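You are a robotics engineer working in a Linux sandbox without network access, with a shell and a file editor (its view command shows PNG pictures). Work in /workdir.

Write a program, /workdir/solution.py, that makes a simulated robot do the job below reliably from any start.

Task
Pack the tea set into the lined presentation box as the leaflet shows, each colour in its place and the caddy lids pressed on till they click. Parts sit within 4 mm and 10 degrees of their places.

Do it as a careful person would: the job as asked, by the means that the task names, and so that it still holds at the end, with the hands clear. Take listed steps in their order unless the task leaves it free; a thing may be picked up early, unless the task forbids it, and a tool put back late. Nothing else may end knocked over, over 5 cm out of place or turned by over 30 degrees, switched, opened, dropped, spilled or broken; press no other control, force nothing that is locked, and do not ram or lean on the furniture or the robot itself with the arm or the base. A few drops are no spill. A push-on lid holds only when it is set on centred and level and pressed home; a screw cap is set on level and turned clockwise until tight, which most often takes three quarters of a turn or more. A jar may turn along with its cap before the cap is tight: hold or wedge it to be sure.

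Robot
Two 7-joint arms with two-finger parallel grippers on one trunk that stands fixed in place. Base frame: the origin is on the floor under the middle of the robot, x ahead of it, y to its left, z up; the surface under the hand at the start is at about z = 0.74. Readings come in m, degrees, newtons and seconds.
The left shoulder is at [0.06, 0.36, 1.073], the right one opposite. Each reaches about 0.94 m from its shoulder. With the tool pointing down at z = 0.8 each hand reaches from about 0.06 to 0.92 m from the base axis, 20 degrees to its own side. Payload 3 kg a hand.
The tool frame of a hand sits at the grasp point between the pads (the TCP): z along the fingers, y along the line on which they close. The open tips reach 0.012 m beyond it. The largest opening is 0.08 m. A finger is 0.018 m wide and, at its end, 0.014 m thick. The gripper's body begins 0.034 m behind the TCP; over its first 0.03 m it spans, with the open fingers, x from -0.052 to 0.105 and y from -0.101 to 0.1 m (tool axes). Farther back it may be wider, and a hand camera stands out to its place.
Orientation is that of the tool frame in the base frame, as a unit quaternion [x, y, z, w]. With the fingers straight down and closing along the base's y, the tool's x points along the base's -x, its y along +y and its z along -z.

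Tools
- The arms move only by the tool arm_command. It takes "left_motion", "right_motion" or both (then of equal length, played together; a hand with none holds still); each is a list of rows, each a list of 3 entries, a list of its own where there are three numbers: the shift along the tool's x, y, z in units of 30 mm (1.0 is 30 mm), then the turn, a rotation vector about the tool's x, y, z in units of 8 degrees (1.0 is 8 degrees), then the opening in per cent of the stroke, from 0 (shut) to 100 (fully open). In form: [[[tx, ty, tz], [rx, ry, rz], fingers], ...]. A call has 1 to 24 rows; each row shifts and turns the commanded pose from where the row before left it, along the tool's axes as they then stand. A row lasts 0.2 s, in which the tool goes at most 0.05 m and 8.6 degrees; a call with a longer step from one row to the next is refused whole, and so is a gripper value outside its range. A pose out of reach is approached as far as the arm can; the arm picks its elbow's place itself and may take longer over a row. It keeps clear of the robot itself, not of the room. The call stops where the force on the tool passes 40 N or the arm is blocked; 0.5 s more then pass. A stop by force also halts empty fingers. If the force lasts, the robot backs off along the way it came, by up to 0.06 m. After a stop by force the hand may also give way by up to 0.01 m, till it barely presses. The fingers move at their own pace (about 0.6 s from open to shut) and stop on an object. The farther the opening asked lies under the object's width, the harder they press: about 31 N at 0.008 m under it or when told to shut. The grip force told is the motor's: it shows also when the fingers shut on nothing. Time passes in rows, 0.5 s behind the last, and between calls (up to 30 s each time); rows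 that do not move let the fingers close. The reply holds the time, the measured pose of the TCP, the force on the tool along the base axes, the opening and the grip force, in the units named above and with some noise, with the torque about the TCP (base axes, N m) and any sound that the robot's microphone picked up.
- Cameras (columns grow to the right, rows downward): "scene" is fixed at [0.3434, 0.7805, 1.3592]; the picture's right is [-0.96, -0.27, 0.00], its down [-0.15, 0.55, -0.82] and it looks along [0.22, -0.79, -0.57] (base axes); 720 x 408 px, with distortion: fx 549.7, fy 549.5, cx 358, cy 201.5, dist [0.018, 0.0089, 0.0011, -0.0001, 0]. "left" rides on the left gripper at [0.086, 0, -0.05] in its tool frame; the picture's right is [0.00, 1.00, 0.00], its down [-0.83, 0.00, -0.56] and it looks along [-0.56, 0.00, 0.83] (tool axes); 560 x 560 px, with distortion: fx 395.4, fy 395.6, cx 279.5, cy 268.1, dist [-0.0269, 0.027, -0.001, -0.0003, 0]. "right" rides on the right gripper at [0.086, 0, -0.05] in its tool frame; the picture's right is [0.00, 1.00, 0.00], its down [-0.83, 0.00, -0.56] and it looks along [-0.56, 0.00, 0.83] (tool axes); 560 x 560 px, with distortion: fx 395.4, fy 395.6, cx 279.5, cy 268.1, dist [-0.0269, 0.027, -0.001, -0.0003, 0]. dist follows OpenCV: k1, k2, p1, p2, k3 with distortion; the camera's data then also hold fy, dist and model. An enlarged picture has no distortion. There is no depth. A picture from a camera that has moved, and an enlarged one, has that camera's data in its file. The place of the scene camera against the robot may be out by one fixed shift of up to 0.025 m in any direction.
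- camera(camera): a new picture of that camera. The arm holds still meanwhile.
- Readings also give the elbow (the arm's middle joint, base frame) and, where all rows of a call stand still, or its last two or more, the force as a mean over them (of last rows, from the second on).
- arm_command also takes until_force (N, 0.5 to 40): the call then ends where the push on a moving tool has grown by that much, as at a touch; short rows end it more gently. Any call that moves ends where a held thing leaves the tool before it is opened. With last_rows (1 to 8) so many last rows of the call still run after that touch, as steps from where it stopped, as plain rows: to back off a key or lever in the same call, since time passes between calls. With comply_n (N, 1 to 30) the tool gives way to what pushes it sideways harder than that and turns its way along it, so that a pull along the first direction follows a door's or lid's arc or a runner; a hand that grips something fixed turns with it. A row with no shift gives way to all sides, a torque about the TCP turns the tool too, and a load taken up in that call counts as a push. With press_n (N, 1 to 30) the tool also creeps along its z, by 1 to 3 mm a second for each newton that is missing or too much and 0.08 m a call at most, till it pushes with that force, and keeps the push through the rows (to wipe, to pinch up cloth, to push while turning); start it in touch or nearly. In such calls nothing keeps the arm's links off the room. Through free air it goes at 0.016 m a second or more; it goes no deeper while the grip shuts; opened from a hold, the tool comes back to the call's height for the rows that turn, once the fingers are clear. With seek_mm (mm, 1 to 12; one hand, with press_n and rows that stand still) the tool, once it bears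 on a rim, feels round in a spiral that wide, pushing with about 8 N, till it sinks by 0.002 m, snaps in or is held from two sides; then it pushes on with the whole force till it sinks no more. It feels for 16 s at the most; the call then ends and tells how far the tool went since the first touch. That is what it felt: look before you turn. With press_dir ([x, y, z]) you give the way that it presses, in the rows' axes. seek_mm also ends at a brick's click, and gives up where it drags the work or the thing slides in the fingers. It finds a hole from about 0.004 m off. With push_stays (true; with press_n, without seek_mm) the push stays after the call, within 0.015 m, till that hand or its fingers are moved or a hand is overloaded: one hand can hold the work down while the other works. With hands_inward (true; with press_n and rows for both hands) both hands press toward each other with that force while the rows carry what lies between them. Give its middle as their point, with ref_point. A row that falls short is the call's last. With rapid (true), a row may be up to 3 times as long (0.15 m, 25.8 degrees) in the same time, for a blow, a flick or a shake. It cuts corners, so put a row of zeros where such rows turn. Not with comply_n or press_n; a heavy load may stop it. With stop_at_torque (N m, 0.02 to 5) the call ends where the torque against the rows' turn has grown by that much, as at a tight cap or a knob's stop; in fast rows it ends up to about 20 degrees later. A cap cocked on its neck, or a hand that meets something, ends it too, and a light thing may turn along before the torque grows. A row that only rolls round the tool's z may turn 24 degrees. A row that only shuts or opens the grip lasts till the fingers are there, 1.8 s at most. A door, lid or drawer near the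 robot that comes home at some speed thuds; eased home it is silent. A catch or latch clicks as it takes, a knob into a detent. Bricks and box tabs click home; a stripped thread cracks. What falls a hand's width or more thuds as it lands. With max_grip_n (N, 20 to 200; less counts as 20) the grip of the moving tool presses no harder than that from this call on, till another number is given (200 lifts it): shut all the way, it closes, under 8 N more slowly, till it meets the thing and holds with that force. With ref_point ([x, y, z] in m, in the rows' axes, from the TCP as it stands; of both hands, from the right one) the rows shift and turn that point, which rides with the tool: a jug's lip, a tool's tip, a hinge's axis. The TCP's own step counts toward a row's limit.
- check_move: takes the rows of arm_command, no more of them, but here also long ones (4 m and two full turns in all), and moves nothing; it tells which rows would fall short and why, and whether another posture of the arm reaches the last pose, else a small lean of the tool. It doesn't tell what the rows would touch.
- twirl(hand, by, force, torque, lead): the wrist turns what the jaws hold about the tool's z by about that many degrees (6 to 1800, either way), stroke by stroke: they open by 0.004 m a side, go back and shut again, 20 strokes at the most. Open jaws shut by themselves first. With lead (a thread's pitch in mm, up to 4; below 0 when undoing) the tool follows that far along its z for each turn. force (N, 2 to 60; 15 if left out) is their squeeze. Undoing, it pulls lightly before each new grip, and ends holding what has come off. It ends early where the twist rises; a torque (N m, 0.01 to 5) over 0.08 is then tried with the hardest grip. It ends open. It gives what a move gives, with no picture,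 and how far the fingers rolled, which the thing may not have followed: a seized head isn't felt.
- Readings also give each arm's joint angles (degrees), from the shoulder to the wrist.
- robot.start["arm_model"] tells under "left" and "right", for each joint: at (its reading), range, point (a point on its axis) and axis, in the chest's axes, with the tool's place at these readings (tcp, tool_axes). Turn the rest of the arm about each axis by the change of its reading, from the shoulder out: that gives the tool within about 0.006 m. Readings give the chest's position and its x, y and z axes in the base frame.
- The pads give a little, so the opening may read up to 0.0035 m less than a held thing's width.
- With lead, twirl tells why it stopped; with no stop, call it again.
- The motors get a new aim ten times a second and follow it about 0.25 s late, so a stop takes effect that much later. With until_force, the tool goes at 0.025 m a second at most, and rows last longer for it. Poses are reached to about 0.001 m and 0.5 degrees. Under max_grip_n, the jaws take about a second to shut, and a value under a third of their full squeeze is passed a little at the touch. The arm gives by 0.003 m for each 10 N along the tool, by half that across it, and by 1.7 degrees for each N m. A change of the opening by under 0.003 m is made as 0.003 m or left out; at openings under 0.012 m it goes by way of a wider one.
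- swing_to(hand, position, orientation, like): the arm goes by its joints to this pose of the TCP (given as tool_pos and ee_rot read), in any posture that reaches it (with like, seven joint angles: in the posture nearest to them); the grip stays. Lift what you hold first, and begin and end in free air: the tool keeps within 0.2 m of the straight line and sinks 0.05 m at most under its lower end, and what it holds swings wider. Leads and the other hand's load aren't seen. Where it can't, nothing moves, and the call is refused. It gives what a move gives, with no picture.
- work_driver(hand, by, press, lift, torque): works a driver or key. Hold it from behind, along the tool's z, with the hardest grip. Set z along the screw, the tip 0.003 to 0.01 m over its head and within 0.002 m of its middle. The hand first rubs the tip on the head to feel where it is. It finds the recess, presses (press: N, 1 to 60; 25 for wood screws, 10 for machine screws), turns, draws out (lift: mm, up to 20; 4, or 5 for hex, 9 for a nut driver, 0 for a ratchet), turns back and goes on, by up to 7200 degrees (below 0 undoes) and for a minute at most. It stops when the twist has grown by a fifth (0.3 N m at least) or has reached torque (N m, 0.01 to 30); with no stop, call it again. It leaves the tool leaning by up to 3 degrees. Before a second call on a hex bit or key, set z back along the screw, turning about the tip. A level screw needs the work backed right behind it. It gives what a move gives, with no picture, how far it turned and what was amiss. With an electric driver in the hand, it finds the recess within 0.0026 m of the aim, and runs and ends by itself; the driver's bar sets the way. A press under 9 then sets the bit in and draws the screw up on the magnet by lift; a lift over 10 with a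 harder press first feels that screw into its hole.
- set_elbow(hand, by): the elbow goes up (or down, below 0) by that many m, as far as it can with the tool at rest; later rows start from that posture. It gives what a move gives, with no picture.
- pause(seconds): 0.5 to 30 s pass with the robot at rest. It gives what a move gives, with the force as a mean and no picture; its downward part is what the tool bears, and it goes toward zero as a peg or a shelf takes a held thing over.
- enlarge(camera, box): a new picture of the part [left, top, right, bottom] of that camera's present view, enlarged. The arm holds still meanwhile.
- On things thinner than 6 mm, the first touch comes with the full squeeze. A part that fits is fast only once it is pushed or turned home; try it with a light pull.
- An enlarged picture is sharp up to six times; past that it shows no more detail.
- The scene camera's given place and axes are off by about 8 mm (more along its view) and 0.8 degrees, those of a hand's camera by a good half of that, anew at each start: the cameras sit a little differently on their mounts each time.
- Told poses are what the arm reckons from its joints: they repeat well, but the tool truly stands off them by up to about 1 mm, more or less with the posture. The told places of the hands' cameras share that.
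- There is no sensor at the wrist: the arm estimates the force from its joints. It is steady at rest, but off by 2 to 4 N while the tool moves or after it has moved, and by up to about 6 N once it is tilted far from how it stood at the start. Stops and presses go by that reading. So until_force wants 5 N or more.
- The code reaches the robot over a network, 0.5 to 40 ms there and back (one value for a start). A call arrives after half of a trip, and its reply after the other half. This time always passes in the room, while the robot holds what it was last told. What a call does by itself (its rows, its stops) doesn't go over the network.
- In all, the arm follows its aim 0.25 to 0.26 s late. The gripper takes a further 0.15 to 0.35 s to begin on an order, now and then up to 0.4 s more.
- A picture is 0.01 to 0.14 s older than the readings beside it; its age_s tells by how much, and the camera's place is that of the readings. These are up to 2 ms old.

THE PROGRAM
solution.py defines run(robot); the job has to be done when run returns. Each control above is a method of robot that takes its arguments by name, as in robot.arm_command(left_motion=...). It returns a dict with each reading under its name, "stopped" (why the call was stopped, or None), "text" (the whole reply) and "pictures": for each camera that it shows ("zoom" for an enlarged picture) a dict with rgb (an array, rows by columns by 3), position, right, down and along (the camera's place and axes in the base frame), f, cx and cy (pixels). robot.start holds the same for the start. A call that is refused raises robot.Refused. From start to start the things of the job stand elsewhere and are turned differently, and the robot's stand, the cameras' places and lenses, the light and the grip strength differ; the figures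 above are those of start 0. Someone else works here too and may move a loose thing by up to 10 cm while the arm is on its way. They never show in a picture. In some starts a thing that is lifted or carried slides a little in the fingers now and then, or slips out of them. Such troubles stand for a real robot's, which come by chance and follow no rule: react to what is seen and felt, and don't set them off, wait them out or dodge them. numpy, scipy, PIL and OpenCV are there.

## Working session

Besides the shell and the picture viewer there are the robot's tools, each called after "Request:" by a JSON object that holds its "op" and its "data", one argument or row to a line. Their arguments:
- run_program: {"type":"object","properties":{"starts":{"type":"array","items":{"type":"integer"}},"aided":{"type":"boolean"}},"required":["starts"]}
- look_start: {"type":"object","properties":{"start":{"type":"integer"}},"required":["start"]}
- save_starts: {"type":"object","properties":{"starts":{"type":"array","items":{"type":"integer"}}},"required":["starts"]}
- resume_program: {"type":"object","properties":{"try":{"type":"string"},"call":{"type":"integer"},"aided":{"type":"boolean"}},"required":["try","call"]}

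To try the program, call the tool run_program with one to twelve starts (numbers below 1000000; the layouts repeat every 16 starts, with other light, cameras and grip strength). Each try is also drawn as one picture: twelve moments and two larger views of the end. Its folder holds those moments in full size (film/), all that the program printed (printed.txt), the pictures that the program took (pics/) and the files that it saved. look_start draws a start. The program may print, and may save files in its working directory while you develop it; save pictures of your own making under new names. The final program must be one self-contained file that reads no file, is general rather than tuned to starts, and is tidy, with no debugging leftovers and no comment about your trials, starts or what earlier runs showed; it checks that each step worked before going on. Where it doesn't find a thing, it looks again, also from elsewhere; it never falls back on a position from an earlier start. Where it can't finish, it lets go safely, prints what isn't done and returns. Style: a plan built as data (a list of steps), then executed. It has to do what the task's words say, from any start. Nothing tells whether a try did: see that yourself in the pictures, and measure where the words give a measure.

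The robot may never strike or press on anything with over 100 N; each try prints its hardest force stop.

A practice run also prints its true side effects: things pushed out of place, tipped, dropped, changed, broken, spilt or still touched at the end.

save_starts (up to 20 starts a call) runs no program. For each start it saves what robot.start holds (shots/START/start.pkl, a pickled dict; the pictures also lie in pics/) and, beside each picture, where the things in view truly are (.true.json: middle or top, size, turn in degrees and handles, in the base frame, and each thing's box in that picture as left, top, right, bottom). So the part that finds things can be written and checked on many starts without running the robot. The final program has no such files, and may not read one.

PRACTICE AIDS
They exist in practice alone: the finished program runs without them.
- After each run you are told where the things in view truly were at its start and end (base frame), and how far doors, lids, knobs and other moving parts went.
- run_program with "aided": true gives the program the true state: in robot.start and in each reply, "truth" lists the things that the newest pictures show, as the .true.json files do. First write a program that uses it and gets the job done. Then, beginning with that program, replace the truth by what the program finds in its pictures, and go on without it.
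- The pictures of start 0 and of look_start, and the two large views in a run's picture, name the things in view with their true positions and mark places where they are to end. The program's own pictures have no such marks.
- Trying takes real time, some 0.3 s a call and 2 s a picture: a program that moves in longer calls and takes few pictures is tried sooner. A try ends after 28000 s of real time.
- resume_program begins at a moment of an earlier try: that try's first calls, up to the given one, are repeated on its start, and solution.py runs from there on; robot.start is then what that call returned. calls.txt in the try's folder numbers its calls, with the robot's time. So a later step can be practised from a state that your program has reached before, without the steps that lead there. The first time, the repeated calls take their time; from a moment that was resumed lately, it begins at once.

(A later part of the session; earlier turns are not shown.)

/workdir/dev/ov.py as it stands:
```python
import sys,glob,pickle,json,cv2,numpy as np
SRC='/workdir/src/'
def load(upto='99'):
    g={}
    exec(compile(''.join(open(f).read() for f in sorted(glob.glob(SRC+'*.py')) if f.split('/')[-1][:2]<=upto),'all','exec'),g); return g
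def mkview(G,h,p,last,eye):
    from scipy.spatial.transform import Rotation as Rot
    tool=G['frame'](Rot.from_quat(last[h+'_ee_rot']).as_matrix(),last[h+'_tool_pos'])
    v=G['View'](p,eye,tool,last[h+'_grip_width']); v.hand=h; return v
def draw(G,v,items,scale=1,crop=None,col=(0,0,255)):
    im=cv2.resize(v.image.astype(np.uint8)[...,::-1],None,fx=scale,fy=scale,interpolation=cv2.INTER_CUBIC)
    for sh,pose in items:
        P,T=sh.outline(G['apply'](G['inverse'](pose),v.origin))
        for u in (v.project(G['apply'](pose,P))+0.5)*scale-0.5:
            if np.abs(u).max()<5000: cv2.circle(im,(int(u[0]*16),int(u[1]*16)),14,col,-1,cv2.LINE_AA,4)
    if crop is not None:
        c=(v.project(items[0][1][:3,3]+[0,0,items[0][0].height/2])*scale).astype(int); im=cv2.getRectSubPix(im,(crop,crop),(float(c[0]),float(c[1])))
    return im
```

```bash
cd /workdir; cat dev/debug.py dev/ed.py dev/fv.py dev/el.py; ls runs
```

```text
# ======== dev only ========
import pickle, time, traceback, functools
_log = open('log.txt', 'w', buffering=1); _state = {'t': 0, 'n': 0, 'pic': 0}; _snaps = []
def L(*a): print('%4d %6.1f' % (_state['n'], _state['t']), *a, file=_log)
def _r(v, k=1): return np.round(np.asarray(v, float), k).tolist()
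def _d(a, b):
    d = inverse(a) @ b
    return 'd%s r%s' % (_r(d[:3, 3] * 1e3), _r(np.degrees(Rotation.from_matrix(d[:3, :3]).as_rotvec())))
class Recorder:
    def __init__(s, robot):
        s._r = robot; s.start = robot.start; s.Refused = robot.Refused; s._log = [('start', {}, s._slim(robot.start))]
    def _slim(s, r):
        r = dict(r)
        if r.get('pictures'): r['pictures'] = {c: {k: v for k, v in p.items() if k != 'rgb'} for c, p in r['pictures'].items()}
        return r
    def __getattr__(s, name):
        def f(**kw):
            _state['n'] += 1
            try: r = getattr(s._r, name)(**kw)
            except s.Refused as e:
                s._log.append((name, kw, {'refused': str(e)})); L('REFUSED', e); raise
            s._log.append((name, kw, s._slim(r))); _state['t'] = r.get('t', _state['t']); _state['last'] = r
            if r.get('pictures'): _state['pic'] += 1
            extra = [l for l in r['text'].split('\n') if not l.startswith(('left_', 'right_', 'chest', 't:', 'taken', 'stops so far')) and 'allow a turn' not in l and 'as much as was asked' not in l]
            if extra: L('   TEXT', ' | '.join(extra)[:400])
            return r
        return f
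def _wrap(owner, name, after):
    f = getattr(owner, name) if owner else globals()[name]
    def g(*a, **k):
        t = time.process_time(); r = f(*a, **k); after(r, time.process_time() - t, *a, **k); return r
    setattr(owner, name, g) if owner else globals().__setitem__(name, g)
def _pick(tag):
    def after(p, dt, s, *a):
        if p: L(tag, p.step.part, p.hand.name, 'direct' if p.direct else 'RELAY', 'price %.1f' % p.price, _r(p.tool[:3, 3], 3), _r(p.hand.arm.stance(p.tool)[3:], 0), 'open %.1f' % (p.opening * 1e3), 'rough' * p.grasps.rough, '%.1fs' % dt)
    return after
_wrap(Planner, 'choose', _pick('== CHOOSE')); _wrap(Planner, 'early', _pick('== EARLY')); _wrap(Job, 'approach', _pick('  final'))
_wrap(Planner, 'seat', lambda p, dt, *a: L('  seat', p and 'price %.1f open %.1f drop %.1f' % (p.price, p.opening * 1e3, p.drop * 1e3)))
def _played(r, dt, h, poses, **k):
    R = _state['last']
    L('    %s %s n%d' % (h.name[0], 'feel' if k else 'move', len(poses)), 'STOP' * r, 'z %.1f' % ((h.tool[2, 3] - .74) * 1e3), 'err', _r((h.tool[:3, 3] - poses[-1][:3, 3]) * 1e3), '%.1fdeg' % np.degrees(Rotation.from_matrix((inverse(h.tool) @ poses[-1])[:3, :3]).magnitude()),
      'w %.1f' % (h.width * 1e3), 'F', R[h.name + '_ft_force'], 'q', _r(R[h.name + '_joint angles'], 0) if len(poses) > 8 and not k else '')
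_wrap(Hand, 'play', _played)
def _looked(v, dt, h): v.index = _state['pic']; v.call = _state['n']; v.hand = h.name
_wrap(Hand, 'look', _looked)
_fit = fit
def fit(shape, pose, views, freedom, pivot=None, floor=0.0):
    m = _fit(shape, pose, views, freedom, pivot, floor)
    if _state.get('verbose'):
        name = next((k for k, v in globals().items() if isinstance(v, Kind) and v.shape is shape), '?')
        L('      fit', name, 'pic', [v.call for v in views][:3], 'score %.2f seen %.2f' % (m.score, m.seen), _d(pose, m.pose) if pivot is None else 'held ' + _d(frame(views[0].tool[:3, :3], pivot), m.pose @ inverse(pose) @ frame(views[0].tool[:3, :3], pivot)))
        _snaps.append(dict(name=name, pose=pose, out=m.pose, score=m.score, seen=m.seen, freedom=np.array(freedom, float), pivot=pivot, floor=floor, views=[(v.index, v.call, v.hand, v.tool, v.width, v.eye.mount, v.eye.wood, np.packbits(v.open) if len(views) == 1 else None) for v in views]))
    return m
def _verbose(owner, name):
    f = getattr(owner, name)
    def g(*a, **k):
        was = _state.get('verbose'); _state['verbose'] = True
        try: return f(*a, **k)
        finally: _state['verbose'] = was
    setattr(owner, name, g)
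for _n in ('remeasure', 'measure_box', 'measure_held', 'sits_right'): _verbose(Scene, _n)
_verbose(Job, 'sight_base')
def _stock(r, dt, s, *a):
    L('STOCK %.0fs' % dt, 'table', s.table, 'lost', [t.name for t in [s.leaflet, *s.parts.values()] if t.lost], 'box', _r(s.box.place, 4))
_wrap(Scene, 'take_stock', _stock); _wrap(Scene, 'review', _stock)
_init = Trouble.__init__
def _tinit(s, *a): _init(s, *a); L('!! TROUBLE', *a)
Trouble.__init__ = _tinit
_run = run
def run(robot):
    r = Recorder(robot); t = time.time()
    try: _run(r)
    except Exception: L(traceback.format_exc()); raise
    finally:
        L('END real %.0f cpu %.0f' % (time.time() - t, time.process_time())); pickle.dump(r._log, open('rec.pkl', 'wb')); pickle.dump(_snaps, open('fits.pkl', 'wb'))
def sub(f,*pairs):
    f='/workdir/src/'+f; s=open(f).read()
    for a,b in zip(pairs[::2],pairs[1::2]):
        assert s.count(a)==1,(f,a,s.count(a)); s=s.replace(a,b)
    open(f,'w').write(s)
def between(f,a,b,new):
    f='/workdir/src/'+f; s=open(f).read(); i=s.index(a); j=s.index(b,i) if b else len(s); open(f,'w').write(s[:i]+new+s[j:])
"""view fits of a debug run:  fv.py run_dir call[:kind] ..."""
from ov import *; from mont import mont
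G=load('70'); globals().update(G)
class Run:
    def __init__(s,d):
        s.d=d if d.startswith('/') else '/workdir/runs/'+d; s.log=pickle.load(open(s.d+'/rec.pkl','rb')); s.fits=pickle.load(open(s.d+'/fits.pkl','rb'))
        s.files=sorted(f for f in glob.glob(s.d+'/pics/*.png') if not f.split('/')[-1].startswith('000'))
        s.files.sort(key=lambda f:int(f.split('/')[-1].split('_')[0]))
    def view(s,rec,masked=True):
        idx,call,hand,tool,width,mount,wood,op=rec
        p=dict(s.log[call][2]['pictures'][hand]); p['rgb']=cv2.imread(s.files[idx-1])[...,::-1].copy()
        e=Eye(); e.mount,e.wood,e.slack=mount,wood,1.5e-3; v=View(p,e,tool,width); v.call=call; v.hand=hand
        if op is not None and masked: v.open=np.unpackbits(op).reshape(v.open.shape)
        return v
    def truth(s,call): return s.log[call][2].get('truth')
def overlay(v,shape,pose,floor=0,size=420,scale=None,whole=False):
    c=v.project(pose[:3,3]+pose[:3,2]*shape.height/2); ext=2.5*max(shape.span,shape.height/1.6)*v.lens[0,0]/np.linalg.norm(v.origin-pose[:3,3])
    if whole or ext>560: c,ext=np.array([279.5,279.5]),560
    k=size/ext; M=np.array([[k,0,size/2-k*c[0]],[0,k,size/2-k*c[1]]])
    im=cv2.warpAffine((v.image*(0.65+0.35*v.open[...,None])).astype(np.uint8)[...,::-1],M,(size,size),flags=cv2.INTER_CUBIC)
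    for e in outlines(shape,pose,[v],0,floor):
        off,tr=e.nearest(1.0)
        for u,o,t in zip(e.pixels@M[:,:2].T+M[:,2],off,tr):
            cv2.circle(im,(int(u[0]*16),int(u[1]*16)),18,(0,255,0) if t*np.exp(-(o/1.5)**4)>.5 else (0,0,255),-1,cv2.LINE_AA,4)
    return im
if __name__=='__main__':
    R=Run(sys.argv[1]); ims=[]
    for a in sys.argv[2:]:
        call,*k=a.split(':'); F=[f for f in R.fits if f['views'] and any(v[1]==int(call) for v in f['views']) and (not k or f['name']==k[0])]
        for name in dict.fromkeys(f['name'] for f in F):
            f=max((f for f in F if f['name']==name),key=lambda f:f['score']); v=R.view([v for v in f['views'] if v[1]==int(call)][0])
            im=overlay(v,G[name].shape,f['out'],f['floor']); cv2.putText(im,'%s %s %.2f'%(call,name,f['score']),(4,14),0,.5,(255,255,255)); ims.append(im)
    mont(ims,4,1,'a.png')
import sys,pickle,numpy as np
from ov import *; G=load('70'); globals().update(G)
log=pickle.load(open('/workdir/runs/%s/rec.pkl'%sys.argv[1],'rb'))
for h,sg in (('left',1),('right',-1)):
    arm=Arm((.06,.36*sg,1.073)); out=[]; last=None
    for i,(n,kw,r) in enumerate(log):
        if n=='arm_command' and h+'_motion' in kw and 'refused' not in r:
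            T=frame(Rotation.from_quat(r[h+'_ee_rot']).as_matrix(),r[h+'_tool_pos']); w=arm.posture(T)[0]; e=np.array(r[h+'_elbow'])-arm.shoulder
            a=unit(w); up=unit(UP-a*a[2]); side=np.cross(UP,a); sw=np.degrees(np.arctan2(e@unit(side),e@up))*sg
            if last is None or abs(sw-last)>12: out.append('%d:%.0f'%(i,sw)); last=sw
    print(h,' '.join(out))
002_start0
003_start0
004_start0
005_start6
006_start0
006_start1
006_start2
006_start3
006_start4
006_start5
006_start6
006_start7
007_start10
007_start11
007_start12
007_start13
007_start14
007_start15
007_start8
007_start9
008_start7
009_start0
010_start0
011_start5
011_start9
012_start5
013_start12
014_start19
014_start28
```

View /workdir/start0/pics/000_scene.png

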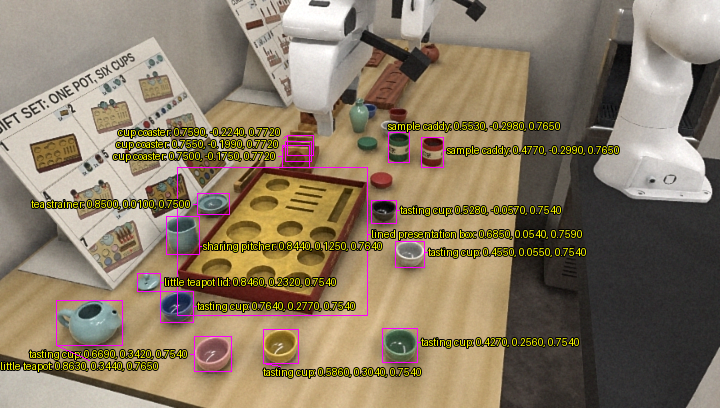

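```bash
cd /workdir; ls runs/014_start28 runs/014_start28/film; grep -n "TROUBLE\|TEXT\|CHOOSE\|EARLY\|STOCK\|END" runs/014_start28/log.txt | cut -c1-220 | head -90
```

```text
runs/014_start28:
calls.txt
film
film.png
fits.pkl
log.txt
pics
printed.txt
rec.pkl
solution.py

runs/014_start28/film:
00_0s.png
01_63s.png
02_99s.png
03_163s.png
04_236s.png
05_338s.png
06_471s.png
07_657s.png
08_855s.png
09_1060s.png
10_1240s.png
11_1385s.png
15:  27   38.6 STOCK 21s table 0.74 lost [] box [0.6311, 0.0005, 0.74]
16:  27   38.6 == CHOOSE pitcher right direct price 1.0 [0.786, -0.146, 0.78] [137.0, -0.0, 0.0] open 68.0  0.0s
34:  40   83.2 == CHOOSE teapot left direct price 1.5 [0.794, 0.197, 0.768] [27.0, -0.0, 0.0] open 79.2  0.1s
54:  56  115.0 == CHOOSE strainer left direct price 2.9 [0.797, -0.003, 0.763] [-210.0, -14.0, 0.0] open 74.0  0.2s
74:  71  144.6 == CHOOSE pot lid left direct price 1.6 [0.813, 0.121, 0.768] [-25.0, -0.0, 0.0] open 26.5  0.0s
95:  85  170.2 == CHOOSE red caddy left direct price 1.2 [0.42, -0.009, 0.782] [40.0, -0.0, 0.0] open 64.0  0.0s
113:  98  193.6 == CHOOSE green caddy right direct price 1.4 [0.412, -0.317, 0.783] [0.0, -7.0, 0.0] open 64.0  0.0s
132: 112  219.6 == CHOOSE red lid right direct price 1.5 [0.455, -0.232, 0.76] [50.0, -7.0, 0.0] open 64.2  0.0s
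150: 126  248.2 STOCK 0s table 0.74 lost [] box [0.6306, 0.0004, 0.7402]
161: 133  264.3 STOCK 0s table 0.74 lost [] box [0.6308, 0.0004, 0.7402]
174: 140  280.4 STOCK 0s table 0.74 lost [] box [0.6306, 0.0005, 0.7403]
185: 147  296.4 STOCK 0s table 0.74 lost [] box [0.6306, 0.0003, 0.7402]
196: 154  312.5 STOCK 0s table 0.74 lost [] box [0.6306, 0.0005, 0.7403]
198: 154  312.5 !! TROUBLE the red lid did not go in
207: 160  323.0 == CHOOSE red lid right direct price 0.8 [0.42, -0.045, 0.76] [50.0, -7.0, 0.0] open 64.2  0.0s
225: 174  349.6 STOCK 1s table 0.74 lost ['red lid'] box [0.6306, 0.0005, 0.7401]
236: 181  365.3 STOCK 1s table 0.74 lost ['red lid'] box [0.6307, 0.0002, 0.7403]
247: 188  381.4 STOCK 1s table 0.74 lost ['red lid'] box [0.6307, 0.0004, 0.7402]
258: 195  397.3 STOCK 1s table 0.74 lost ['red lid'] box [0.6307, 0.0005, 0.7404]
268: 201  413.8    TEXT heard: snap | stopped in row 16 (right hand): the force on the tool passed its limit at 42 N (the readings are from after the stop); the commanded pose is now the measured one
273: 204  417.1 == CHOOSE green lid right direct price 0.8 [0.534, -0.245, 0.759] [190.0, -0.0, 0.0] open 64.2  0.0s
291: 216  441.8    TEXT stopped in row 16 (right hand): the force on the tool passed its limit at 40 N (the readings are from after the stop); the commanded pose is now the measured one
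323: 235  474.4 !! TROUBLE the green lid did not go in
341: 250  497.8 == CHOOSE green lid right direct price 0.4 [0.533, -0.245, 0.759] [190.0, -0.0, 0.0] open 64.2  0.0s
344: 252  499.3 !! TROUBLE the green lid is not where it was
355: 260  514.5 STOCK 0s table 0.74 lost [] box [0.6308, 0.0008, 0.7409]
356: 260  514.5 == CHOOSE green lid right direct price 0.5 [0.521, -0.248, 0.759] [190.0, -0.0, 0.0] open 64.2  0.0s
359: 262  518.0 !! TROUBLE the green lid is not where it was
370: 270  533.2 STOCK 1s table 0.74 lost ['green lid'] box [0.631, 0.0007, 0.7408]
397: 298  577.7 STOCK 3s table 0.74 lost ['green lid'] box [0.6313, 0.0014, 0.7403]
398: 298  577.7 !! TROUBLE the green lid was not found
408: 305  593.6 STOCK 1s table 0.74 lost ['green lid'] box [0.6311, 0.0008, 0.7407]
435: 333  638.0 STOCK 4s table 0.74 lost ['green lid'] box [0.6312, 0.0015, 0.7401]
436: 333  638.0 !! TROUBLE the green lid was not found
437: 333  638.0 == CHOOSE green cup left direct price 3.2 [0.589, 0.322, 0.768] [70.0, -0.0, 0.0] open 66.0  0.1s
458: 348  673.3 == CHOOSE white cup left direct price 1.4 [0.502, 0.268, 0.768] [-40.0, -0.0, 0.0] open 66.0  0.1s
476: 361  696.3 == CHOOSE yellow cup left direct price 1.2 [0.46, 0.075, 0.77] [50.0, -0.0, 0.0] open 66.0  0.1s
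494: 374  717.5 == CHOOSE blue cup left direct price 1.2 [0.584, 0.232, 0.768] [40.0, -0.0, 0.0] open 66.0  0.1s
512: 387  738.0 == CHOOSE black cup left direct price 1.3 [0.672, 0.236, 0.768] [50.0, -0.0, 0.0] open 66.0  0.4s
532: 400  761.3 == CHOOSE pink cup left RELAY price 17.9 [0.906, 0.321, 0.765] [-132.0, -24.0, 6.0] open 80.0 rough 0.5s
545: 412  791.4 == CHOOSE pink cup left direct price 1.1 [0.765, 0.27, 0.77] [-70.0, -0.0, 0.0] open 66.0  0.1s
566: 426  814.4 == CHOOSE scoop right direct price 2.6 [0.784, -0.29, 0.763] [18.0, -0.0, 0.0] open 30.0  0.1s
585: 440  841.0 == CHOOSE coaster 2 right direct price 5.3 [0.645, -0.315, 0.797] [166.0, -0.0, 0.0] open 10.6  0.3s
615: 460  875.8 == CHOOSE coaster 1 right direct price 5.1 [0.639, -0.34, 0.802] [166.0, -0.0, 0.0] open 17.0  0.2s
633: 473  899.1 == CHOOSE coaster 3 right direct price 5.3 [0.651, -0.291, 0.795] [76.0, -0.0, 0.0] open 70.0  0.1s
651: 486  923.0 == CHOOSE coaster 4 right direct price 2.2 [0.657, -0.267, 0.797] [166.0, -0.0, 0.0] open 17.0  0.1s
674: 507  961.9 STOCK 1s table 0.74 lost [] box [0.6311, 0.0015, 0.7406]
685: 515  979.2 !! TROUBLE the green caddy does not sit right
703: 522  997.0 STOCK 1s table 0.74 lost ['green caddy', 'green lid'] box [0.6314, 0.0006, 0.7408]
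719: 550 1041.8 STOCK 2s table 0.74 lost ['green lid'] box [0.6316, 0.0011, 0.7405]
720: 550 1041.8 == CHOOSE green caddy right direct price 1.2 [0.522, -0.247, 0.782] [170.0, -0.0, 0.0] open 64.0  0.0s
723: 552 1046.5 !! TROUBLE the green caddy is not where it was
728: 559 1059.6 STOCK 1s table 0.74 lost ['green caddy', 'green lid'] box [0.6313, 0.0006, 0.7408]
744: 587 1104.3 STOCK 3s table 0.74 lost ['green lid'] box [0.6315, 0.0011, 0.7403]
745: 587 1104.3 == CHOOSE green caddy right direct price 1.2 [0.522, -0.247, 0.782] [170.0, -0.0, 0.0] open 64.0  0.0s
748: 589 1109.5 !! TROUBLE the green caddy is not where it was
753: 596 1122.6 STOCK 1s table 0.74 lost ['green caddy'] box [0.631, 0.0007, 0.7411]
770: 624 1167.2 STOCK 1s table 0.74 lost [] box [0.6317, 0.0011, 0.7405]
771: 624 1167.2 == CHOOSE green caddy right direct price 1.2 [0.522, -0.247, 0.782] [170.0, -0.0, 0.0] open 64.0  0.0s
774: 626 1171.1 !! TROUBLE the green caddy is not where it was
780: 633 1184.1 STOCK 1s table 0.74 lost ['green caddy', 'green lid'] box [0.6311, 0.0006, 0.7411]
796: 661 1228.9 STOCK 3s table 0.74 lost ['green lid'] box [0.6315, 0.001, 0.7405]
797: 661 1228.9 == CHOOSE green caddy right direct price 1.2 [0.522, -0.247, 0.782] [170.0, -0.0, 0.0] open 64.0  0.0s
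800: 663 1234.1 !! TROUBLE the green caddy is not where it was
805: 670 1247.2 STOCK 1s table 0.74 lost ['green caddy'] box [0.631, 0.0006, 0.7412]
822: 698 1292.1 STOCK 3s table 0.74 lost ['green lid'] box [0.6317, 0.001, 0.7406]
823: 698 1292.1 == CHOOSE green caddy right direct price 1.2 [0.522, -0.247, 0.782] [170.0, -0.0, 0.0] open 64.0  0.0s
826: 700 1297.6 !! TROUBLE the green caddy is not where it was
831: 707 1310.8 STOCK 1s table 0.74 lost ['green caddy', 'green lid'] box [0.6311, 0.0009, 0.7411]
847: 735 1355.6 STOCK 3s table 0.74 lost ['green lid'] box [0.6317, 0.0011, 0.7407]
848: 735 1355.6 == CHOOSE green caddy right direct price 1.2 [0.522, -0.247, 0.782] [170.0, -0.0, 0.0] open 64.0  0.0s
851: 737 1360.4 !! TROUBLE the green caddy is not where it was
857: 745 1376.8 STOCK 2s table 0.74 lost ['green caddy'] box [0.631, 0.0013, 0.7407]
873: 747 1384.8 END real 1125 cpu 87
```

```bash
cd /workdir; sed -n '132,150p;262,341p' runs/014_start28/log.txt | cut -c1-210
```

```text
 112  219.6 == CHOOSE red lid right direct price 1.5 [0.455, -0.232, 0.76] [50.0, -7.0, 0.0] open 64.2  0.0s
 113  222.3     r move n8  z 89.2 err [-0.1, -0.8, -0.8] 0.4deg w 64.4 F [4.1, -0.6, 1.1] q 
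 114  222.3       fit CADDY_LID pic [114] score 0.96 seen 1.00 d[-0.2, 0.3, 0.0] r[0.0, 0.0, 0.0]
 114  222.3   final red lid right direct price 0.8 [0.455, -0.232, 0.76] [50.0, -7.0, 0.0] open 64.2  0.1s
 115  224.9     r feel n10  z 45.3 err [-0.1, 0.2, -0.7] 0.3deg w 64.4 F [2.3, -0.8, 1.8] q 
 116  227.4     r feel n10  z 20.5 err [0.5, -0.0, 0.5] 0.3deg w 64.4 F [1.5, 0.0, 1.1] q 
 117  229.0     r move n1  z 20.6 err [0.0, -0.1, 0.1] 0.0deg w 44.4 F [1.4, 0.0, 0.9] q 
 118  230.6     r move n5  z 50.4 err [-0.5, -0.3, -0.2] 0.0deg w 44.4 F [1.1, -1.3, -1.1] q 
 118  230.6   seat price 1.4 open 58.2 drop 0.0
 120  237.4     r move n29  z 109.7 err [0.5, -0.5, 0.2] 0.3deg w 44.4 F [3.3, -1.1, 0.0] q [10.0, 75.0, 58.0, 56.0, -62.0, 67.0, -152.0]
 121  237.4       fit CADDY_LID pic [121] score 0.80 seen 0.64 held d[1.4, 0.1, -0.8] r[0.0, -0.8, -0.0]
 121  237.4       fit CADDY_LID pic [121] score 0.87 seen 0.65 held d[0.8, 0.1, -0.3] r[-0.0, 0.0, 0.0]
 121  237.4       fit CADDY pic [121] score 0.95 seen 0.52 d[0.8, 0.2, -0.6] r[0.0, 0.0, 0.0]
 123  245.0     r move n32  z 243.4 err [0.2, 0.5, 0.1] 0.2deg w 44.4 F [2.0, -1.1, -0.7] q [-2.0, 43.0, 45.0, 79.0, -17.0, 84.0, 43.0]
 125  248.2     r move n13  z 242.9 err [0.6, -0.0, -0.4] 0.3deg w 44.4 F [0.6, -0.6, 0.4] q [-0.0, 44.0, 50.0, 80.0, -42.0, 89.0, -22.0]
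 126  248.2       fit BOX pic [124, 126] score 0.98 seen 1.25 d[-0.0, 0.2, 0.2] r[0.0, 0.0, 0.1]
 126  248.2       fit CUP pic [124, 126] score 0.73 seen 2.00 d[-0.1, -1.1, 0.0] r[0.0, 0.0, 0.0]
 126  248.2       fit CUP pic [124, 126] score 0.89 seen 0.82 d[0.0, -1.1, 0.0] r[0.0, 0.0, 0.0]
 126  248.2 STOCK 0s table 0.74 lost [] box [0.6306, 0.0004, 0.7402]
 197  402.9       fit CADDY_LID pic [197] score 0.92 seen 0.64 held d[-0.2, -0.2, 0.0] r[-0.0, -0.7, 0.0]
 197  402.9       fit CADDY pic [197] score 0.96 seen 0.55 d[0.2, 0.3, -0.7] r[0.0, 0.0, 0.0]
 197  402.9   seat price 0.2 open 58.2 drop 0.0
 198  404.7     r feel n6  z 86.3 err [-0.3, 0.1, 0.9] 0.4deg w 44.5 F [-0.2, -0.8, -0.2] q 
 199  407.4     r feel n9 STOP z 74.0 err [0.2, 0.3, 3.1] 0.2deg w 44.5 F [1.4, -2.0, 2.7] q 
 200  410.3     r feel n12  z 73.3 err [0.6, 0.6, 10.3] 0.3deg w 44.5 F [-5.7, -5.6, 18.8] q 
 201  413.8    TEXT heard: snap | stopped in row 16 (right hand): the force on the tool passed its limit at 42 N (the readings are from after the stop); the commanded pose is now the measured one
 201  413.8     r feel n16 STOP z 69.7 err [0.6, 1.0, 11.4] 0.2deg w 45.2 F [2.3, -1.5, -1.6] q 
 202  414.9     r move n1  z 70.7 err [0.4, -0.1, 1.0] 0.0deg w 58.3 F [2.8, -1.2, 0.2] q 
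 203  417.1     r move n8  z 140.8 err [-0.3, 0.0, 0.1] 0.0deg w 58.3 F [2.4, -0.6, -3.8] q 
 204  417.1       fit CADDY_LID pic [204] score 0.81 seen 1.00 d[0.4, -1.0, -0.3] r[0.0, 0.0, 0.0]
 204  417.1 == CHOOSE green lid right direct price 0.8 [0.534, -0.245, 0.759] [190.0, -0.0, 0.0] open 64.2  0.0s
 205  420.0     r move n12  z 87.7 err [0.3, -0.1, -1.3] 0.4deg w 64.3 F [3.8, 0.9, 0.9] q [-65.0, 63.0, 76.0, 133.0, -78.0, 62.0, -129.0]
 206  420.0       fit CADDY_LID pic [206] score 0.88 seen 1.00 d[-1.1, -0.1, 0.0] r[0.0, 0.0, 0.0]
 206  420.0   final green lid right direct price 0.0 [0.533, -0.245, 0.759] [190.0, -0.0, 0.0] open 64.2  0.1s
 207  422.6     r feel n10  z 45.0 err [1.0, -0.3, 0.0] 0.3deg w 64.3 F [1.3, -3.0, 2.3] q 
 208  425.2     r feel n10  z 19.6 err [-0.6, 0.4, 0.6] 0.4deg w 64.3 F [2.6, 0.2, 2.6] q 
 209  426.8     r move n1  z 19.7 err [0.1, -0.1, 0.1] 0.0deg w 44.5 F [2.4, 0.5, 2.4] q 
 210  428.3     r move n5  z 48.9 err [-0.1, -0.3, -0.8] 0.0deg w 44.5 F [2.1, -0.1, -0.1] q 
 210  428.3   seat price 0.7 open 58.2 drop 0.0
 211  431.2     r move n12  z 108.4 err [-0.1, -0.1, -0.0] 0.1deg w 44.5 F [1.8, -1.8, -2.6] q [-32.0, 68.0, 68.0, 93.0, -68.0, 69.0, -87.0]
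 212  431.2       fit CADDY_LID pic [212] score 0.85 seen 0.63 held d[-0.4, -0.5, 0.4] r[0.0, -0.6, -0.0]
 212  431.2       fit CADDY_LID pic [212] score 0.85 seen 0.64 held d[-1.0, -0.4, 1.0] r[-0.0, -1.4, -0.0]
 212  431.2       fit CADDY_LID pic [212] score 0.87 seen 0.64 held d[-0.9, -0.5, 0.9] r[0.0, -1.2, -0.0]
 212  431.2       fit CADDY pic [212] score 0.97 seen 0.64 d[0.3, -0.5, -0.5] r[0.0, 0.0, 0.0]
 212  431.2   seat price 0.0 open 58.2 drop 0.0
 213  433.1     r feel n6  z 86.1 err [0.3, 0.7, -0.2] 0.1deg w 44.5 F [2.3, -0.3, 0.6] q 
 214  435.3     r feel n8 STOP z 76.9 err [0.6, -0.1, 5.1] 0.1deg w 44.5 F [2.4, -1.1, 3.2] q 
 215  438.2     r feel n12  z 75.6 err [0.1, 0.5, 9.7] 0.3deg w 44.5 F [0.9, -1.3, 16.9] q 
 216  441.8    TEXT stopped in row 16 (right hand): the force on the tool passed its limit at 40 N (the readings are from after the stop); the commanded pose is now the measured one
 216  441.8     r feel n16 STOP z 72.5 err [2.2, -0.7, 11.9] 0.3deg w 44.9 F [2.9, 0.9, 3.1] q 
 217  443.3     r move n5  z 106.5 err [0.0, 0.4, -1.8] 0.2deg w 44.7 F [2.7, -0.1, -3.5] q 
 217  443.3   seat price 0.0 open 58.2 drop 0.0
 218  444.4     r move n3  z 108.8 err [-0.3, -0.0, 0.5] 0.1deg w 44.7 F [2.7, -0.7, -0.1] q 
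 219  444.4       fit CADDY_LID pic [219] score 0.54 seen 0.64 held d[-2.3, -0.9, -0.5] r[-0.0, 3.0, -0.0]
 219  444.4       fit CADDY_LID pic [219] score 0.99 seen 0.66 held d[-2.7, 0.2, -4.0] r[-0.0, 12.4, -0.0]
 219  444.4       fit CADDY pic [219] score 0.96 seen 0.77 d[0.9, -0.5, 0.1] r[0.0, 0.0, 0.0]
 219  444.4   seat price 0.4 open 58.2 drop 0.0
 219  444.4   seat price 0.4 open 58.2 drop 0.0
 220  445.8     r move n4  z 104.1 err [0.3, 0.7, 0.1] 0.2deg w 44.7 F [3.9, -2.9, 0.0] q 
 221  445.8       fit CADDY_LID pic [221] score 0.91 seen 0.66 held d[-0.1, -0.1, -0.2] r[-0.0, 0.2, 0.0]
 221  445.8       fit CADDY pic [221] score 0.97 seen 0.98 d[0.2, -0.1, -0.1] r[0.0, 0.0, 0.0]
 221  445.8   seat price 0.0 open 58.2 drop 0.0
 222  447.6     r feel n6  z 81.5 err [-0.3, 0.2, -0.2] 0.3deg w 44.7 F [2.4, -2.7, 3.4] q 
 223  449.9     r feel n8 STOP z 72.7 err [-0.0, 0.4, 5.5] 0.2deg w 44.7 F [1.5, -1.8, 2.1] q 
 224  453.0     r feel n12 STOP z 72.6 err [0.3, 0.0, 10.9] 0.4deg w 44.9 F [0.4, -2.5, 4.3] q 
 225  456.7     r feel n16  z 71.7 err [0.2, 0.3, 14.1] 0.3deg w 44.7 F [-8.2, -3.4, 32.0] q 
 226  458.2     r move n5  z 88.4 err [-0.1, -1.6, -15.3] 0.9deg w 44.7 F [2.4, 0.1, -0.2] q 
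 227  459.6     r move n4  z 103.6 err [0.1, 0.5, -0.1] 0.2deg w 44.7 F [1.8, -1.4, -2.0] q 
 227  459.6   seat price 0.0 open 58.2 drop 0.0
 228  460.7     r move n3  z 104.8 err [-0.2, -0.6, 0.4] 0.4deg w 44.7 F [2.6, -2.4, -0.1] q 
 229  460.7       fit CADDY_LID pic [229] score 0.97 seen 0.69 held d[-0.5, 0.3, -0.2] r[-0.0, 3.5, -0.0]
 229  460.7       fit CADDY pic [229] score 0.97 seen 1.00 d[-0.5, 0.3, 0.1] r[0.0, 0.0, 0.0]
 229  460.7   seat price 0.0 open 58.2 drop 0.0
 230  462.7     r feel n7  z 81.9 err [-0.0, 0.6, 0.4] 0.3deg w 44.7 F [3.8, -1.1, 0.3] q 
 231  464.7     r feel n8 STOP z 72.8 err [-0.0, -0.1, 5.8] 0.1deg w 44.7 F [2.4, -0.6, 2.1] q 
 232  467.6     r feel n12  z 71.1 err [0.3, 1.0, 9.3] 0.4deg w 44.9 F [-1.0, -2.7, 19.2] q 
 233  471.4     r feel n16  z 59.7 err [1.6, -0.7, 3.6] 0.2deg w 45.6 F [-3.6, -1.8, 26.8] q 
 234  473.1     r move n6  z 90.1 err [-1.8, -0.3, -13.4] 0.3deg w 45.2 F [3.6, -1.5, -3.0] q 
 235  474.4     r move n4  z 103.5 err [0.5, -0.2, 0.0] 0.3deg w 45.2 F [1.8, -1.7, -0.5] q 
 235  474.4   seat price 0.0 open 58.2 drop 0.0
 235  474.4 !! TROUBLE the green lid did not go in
 236  474.4       fit CADDY_LID pic [236] score 0.56 seen 0.70 held d[-0.5, -0.2, -3.0] r[-0.0, -0.2, -0.0]
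 236  474.4       fit CADDY_LID pic [236] score 0.67 seen 0.67 held d[7.6, 0.2, -9.0] r[0.0, 2.6, 0.0]
 236  474.4       fit CADDY_LID pic [236] score 0.65 seen 0.66 held d[10.3, 0.3, -11.3] r[-0.0, 2.4, -0.0]
 237  477.9     r move n14  z 57.4 err [-0.2, 0.7, -0.8] 0.4deg w 45.2 F [4.2, -1.3, 0.0] q [-57.0, 69.0, 73.0, 122.0, -66.0, 77.0, -135.0]
 238  479.3     r feel n8 STOP z 50.5 err [0.5, 0.3, 28.3] 0.1deg w 45.2 F [2.2, -0.6, 2.1] q 
 239  481.0     r move n6  z 90.2 err [-0.4, 0.0, -0.3] 0.1deg w 45.2 F [1.5, -1.4, -2.5] q 
 240  482.6     r move n5  z 58.3 err [0.3, -0.3, 0.1] 0.4deg w 45.2 F [3.1, 0.2, -0.2] q 
 241  484.0     r feel n9 STOP z 50.5 err [-0.3, 0.1, 28.3] 0.3deg w 45.2 F [2.8, -2.8, 2.6] q 
 242  485.7     r move n6  z 90.7 err [-0.2, -0.3, 0.2] 0.1deg w 45.2 F [0.9, -1.8, -1.8] q 
 243  487.3     r move n5  z 58.2 err [-0.3, -0.3, -0.0] 0.2deg w 45.2 F [3.0, -1.1, 0.3] q 
 244  488.7     r feel n8 STOP z 50.2 err [0.1, 1.2, 28.0] 0.2deg w 45.2 F [5.8, -1.0, 1.3] q 
 245  490.4     r move n6  z 90.1 err [0.7, -1.2, -0.1] 0.1deg w 45.2 F [3.0, -2.1, -2.3] q 
 246  492.0     r move n5  z 58.3 err [-0.3, 0.4, 0.1] 0.1deg w 45.2 F [3.0, 0.5, 2.3] q 
 247  493.4     r feel n9 STOP z 50.4 err [0.5, -0.2, 28.2] 0.1deg w 45.2 F [3.0, -0.9, 1.1] q 
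 248  494.6     r feel n20 STOP z 50.4 err [0.0, 0.2, 47.2] 0.1deg w 45.2 F [2.8, -2.5, 1.3] q 
 249  495.7     r move n1  z 50.3 err [0.0, 0.0, -0.1] 0.0deg w 51.3 F [2.6, -2.3, 0.9] q 
 250  497.8     r move n8  z 120.6 err [-1.0, -0.4, 0.3] 0.0deg w 51.3 F [1.7, -0.5, -0.9] q 
 250  497.8 == CHOOSE green lid right direct price 0.4 [0.533, -0.245, 0.759] [190.0, -0.0, 0.0] open 64.2  0.0s
```

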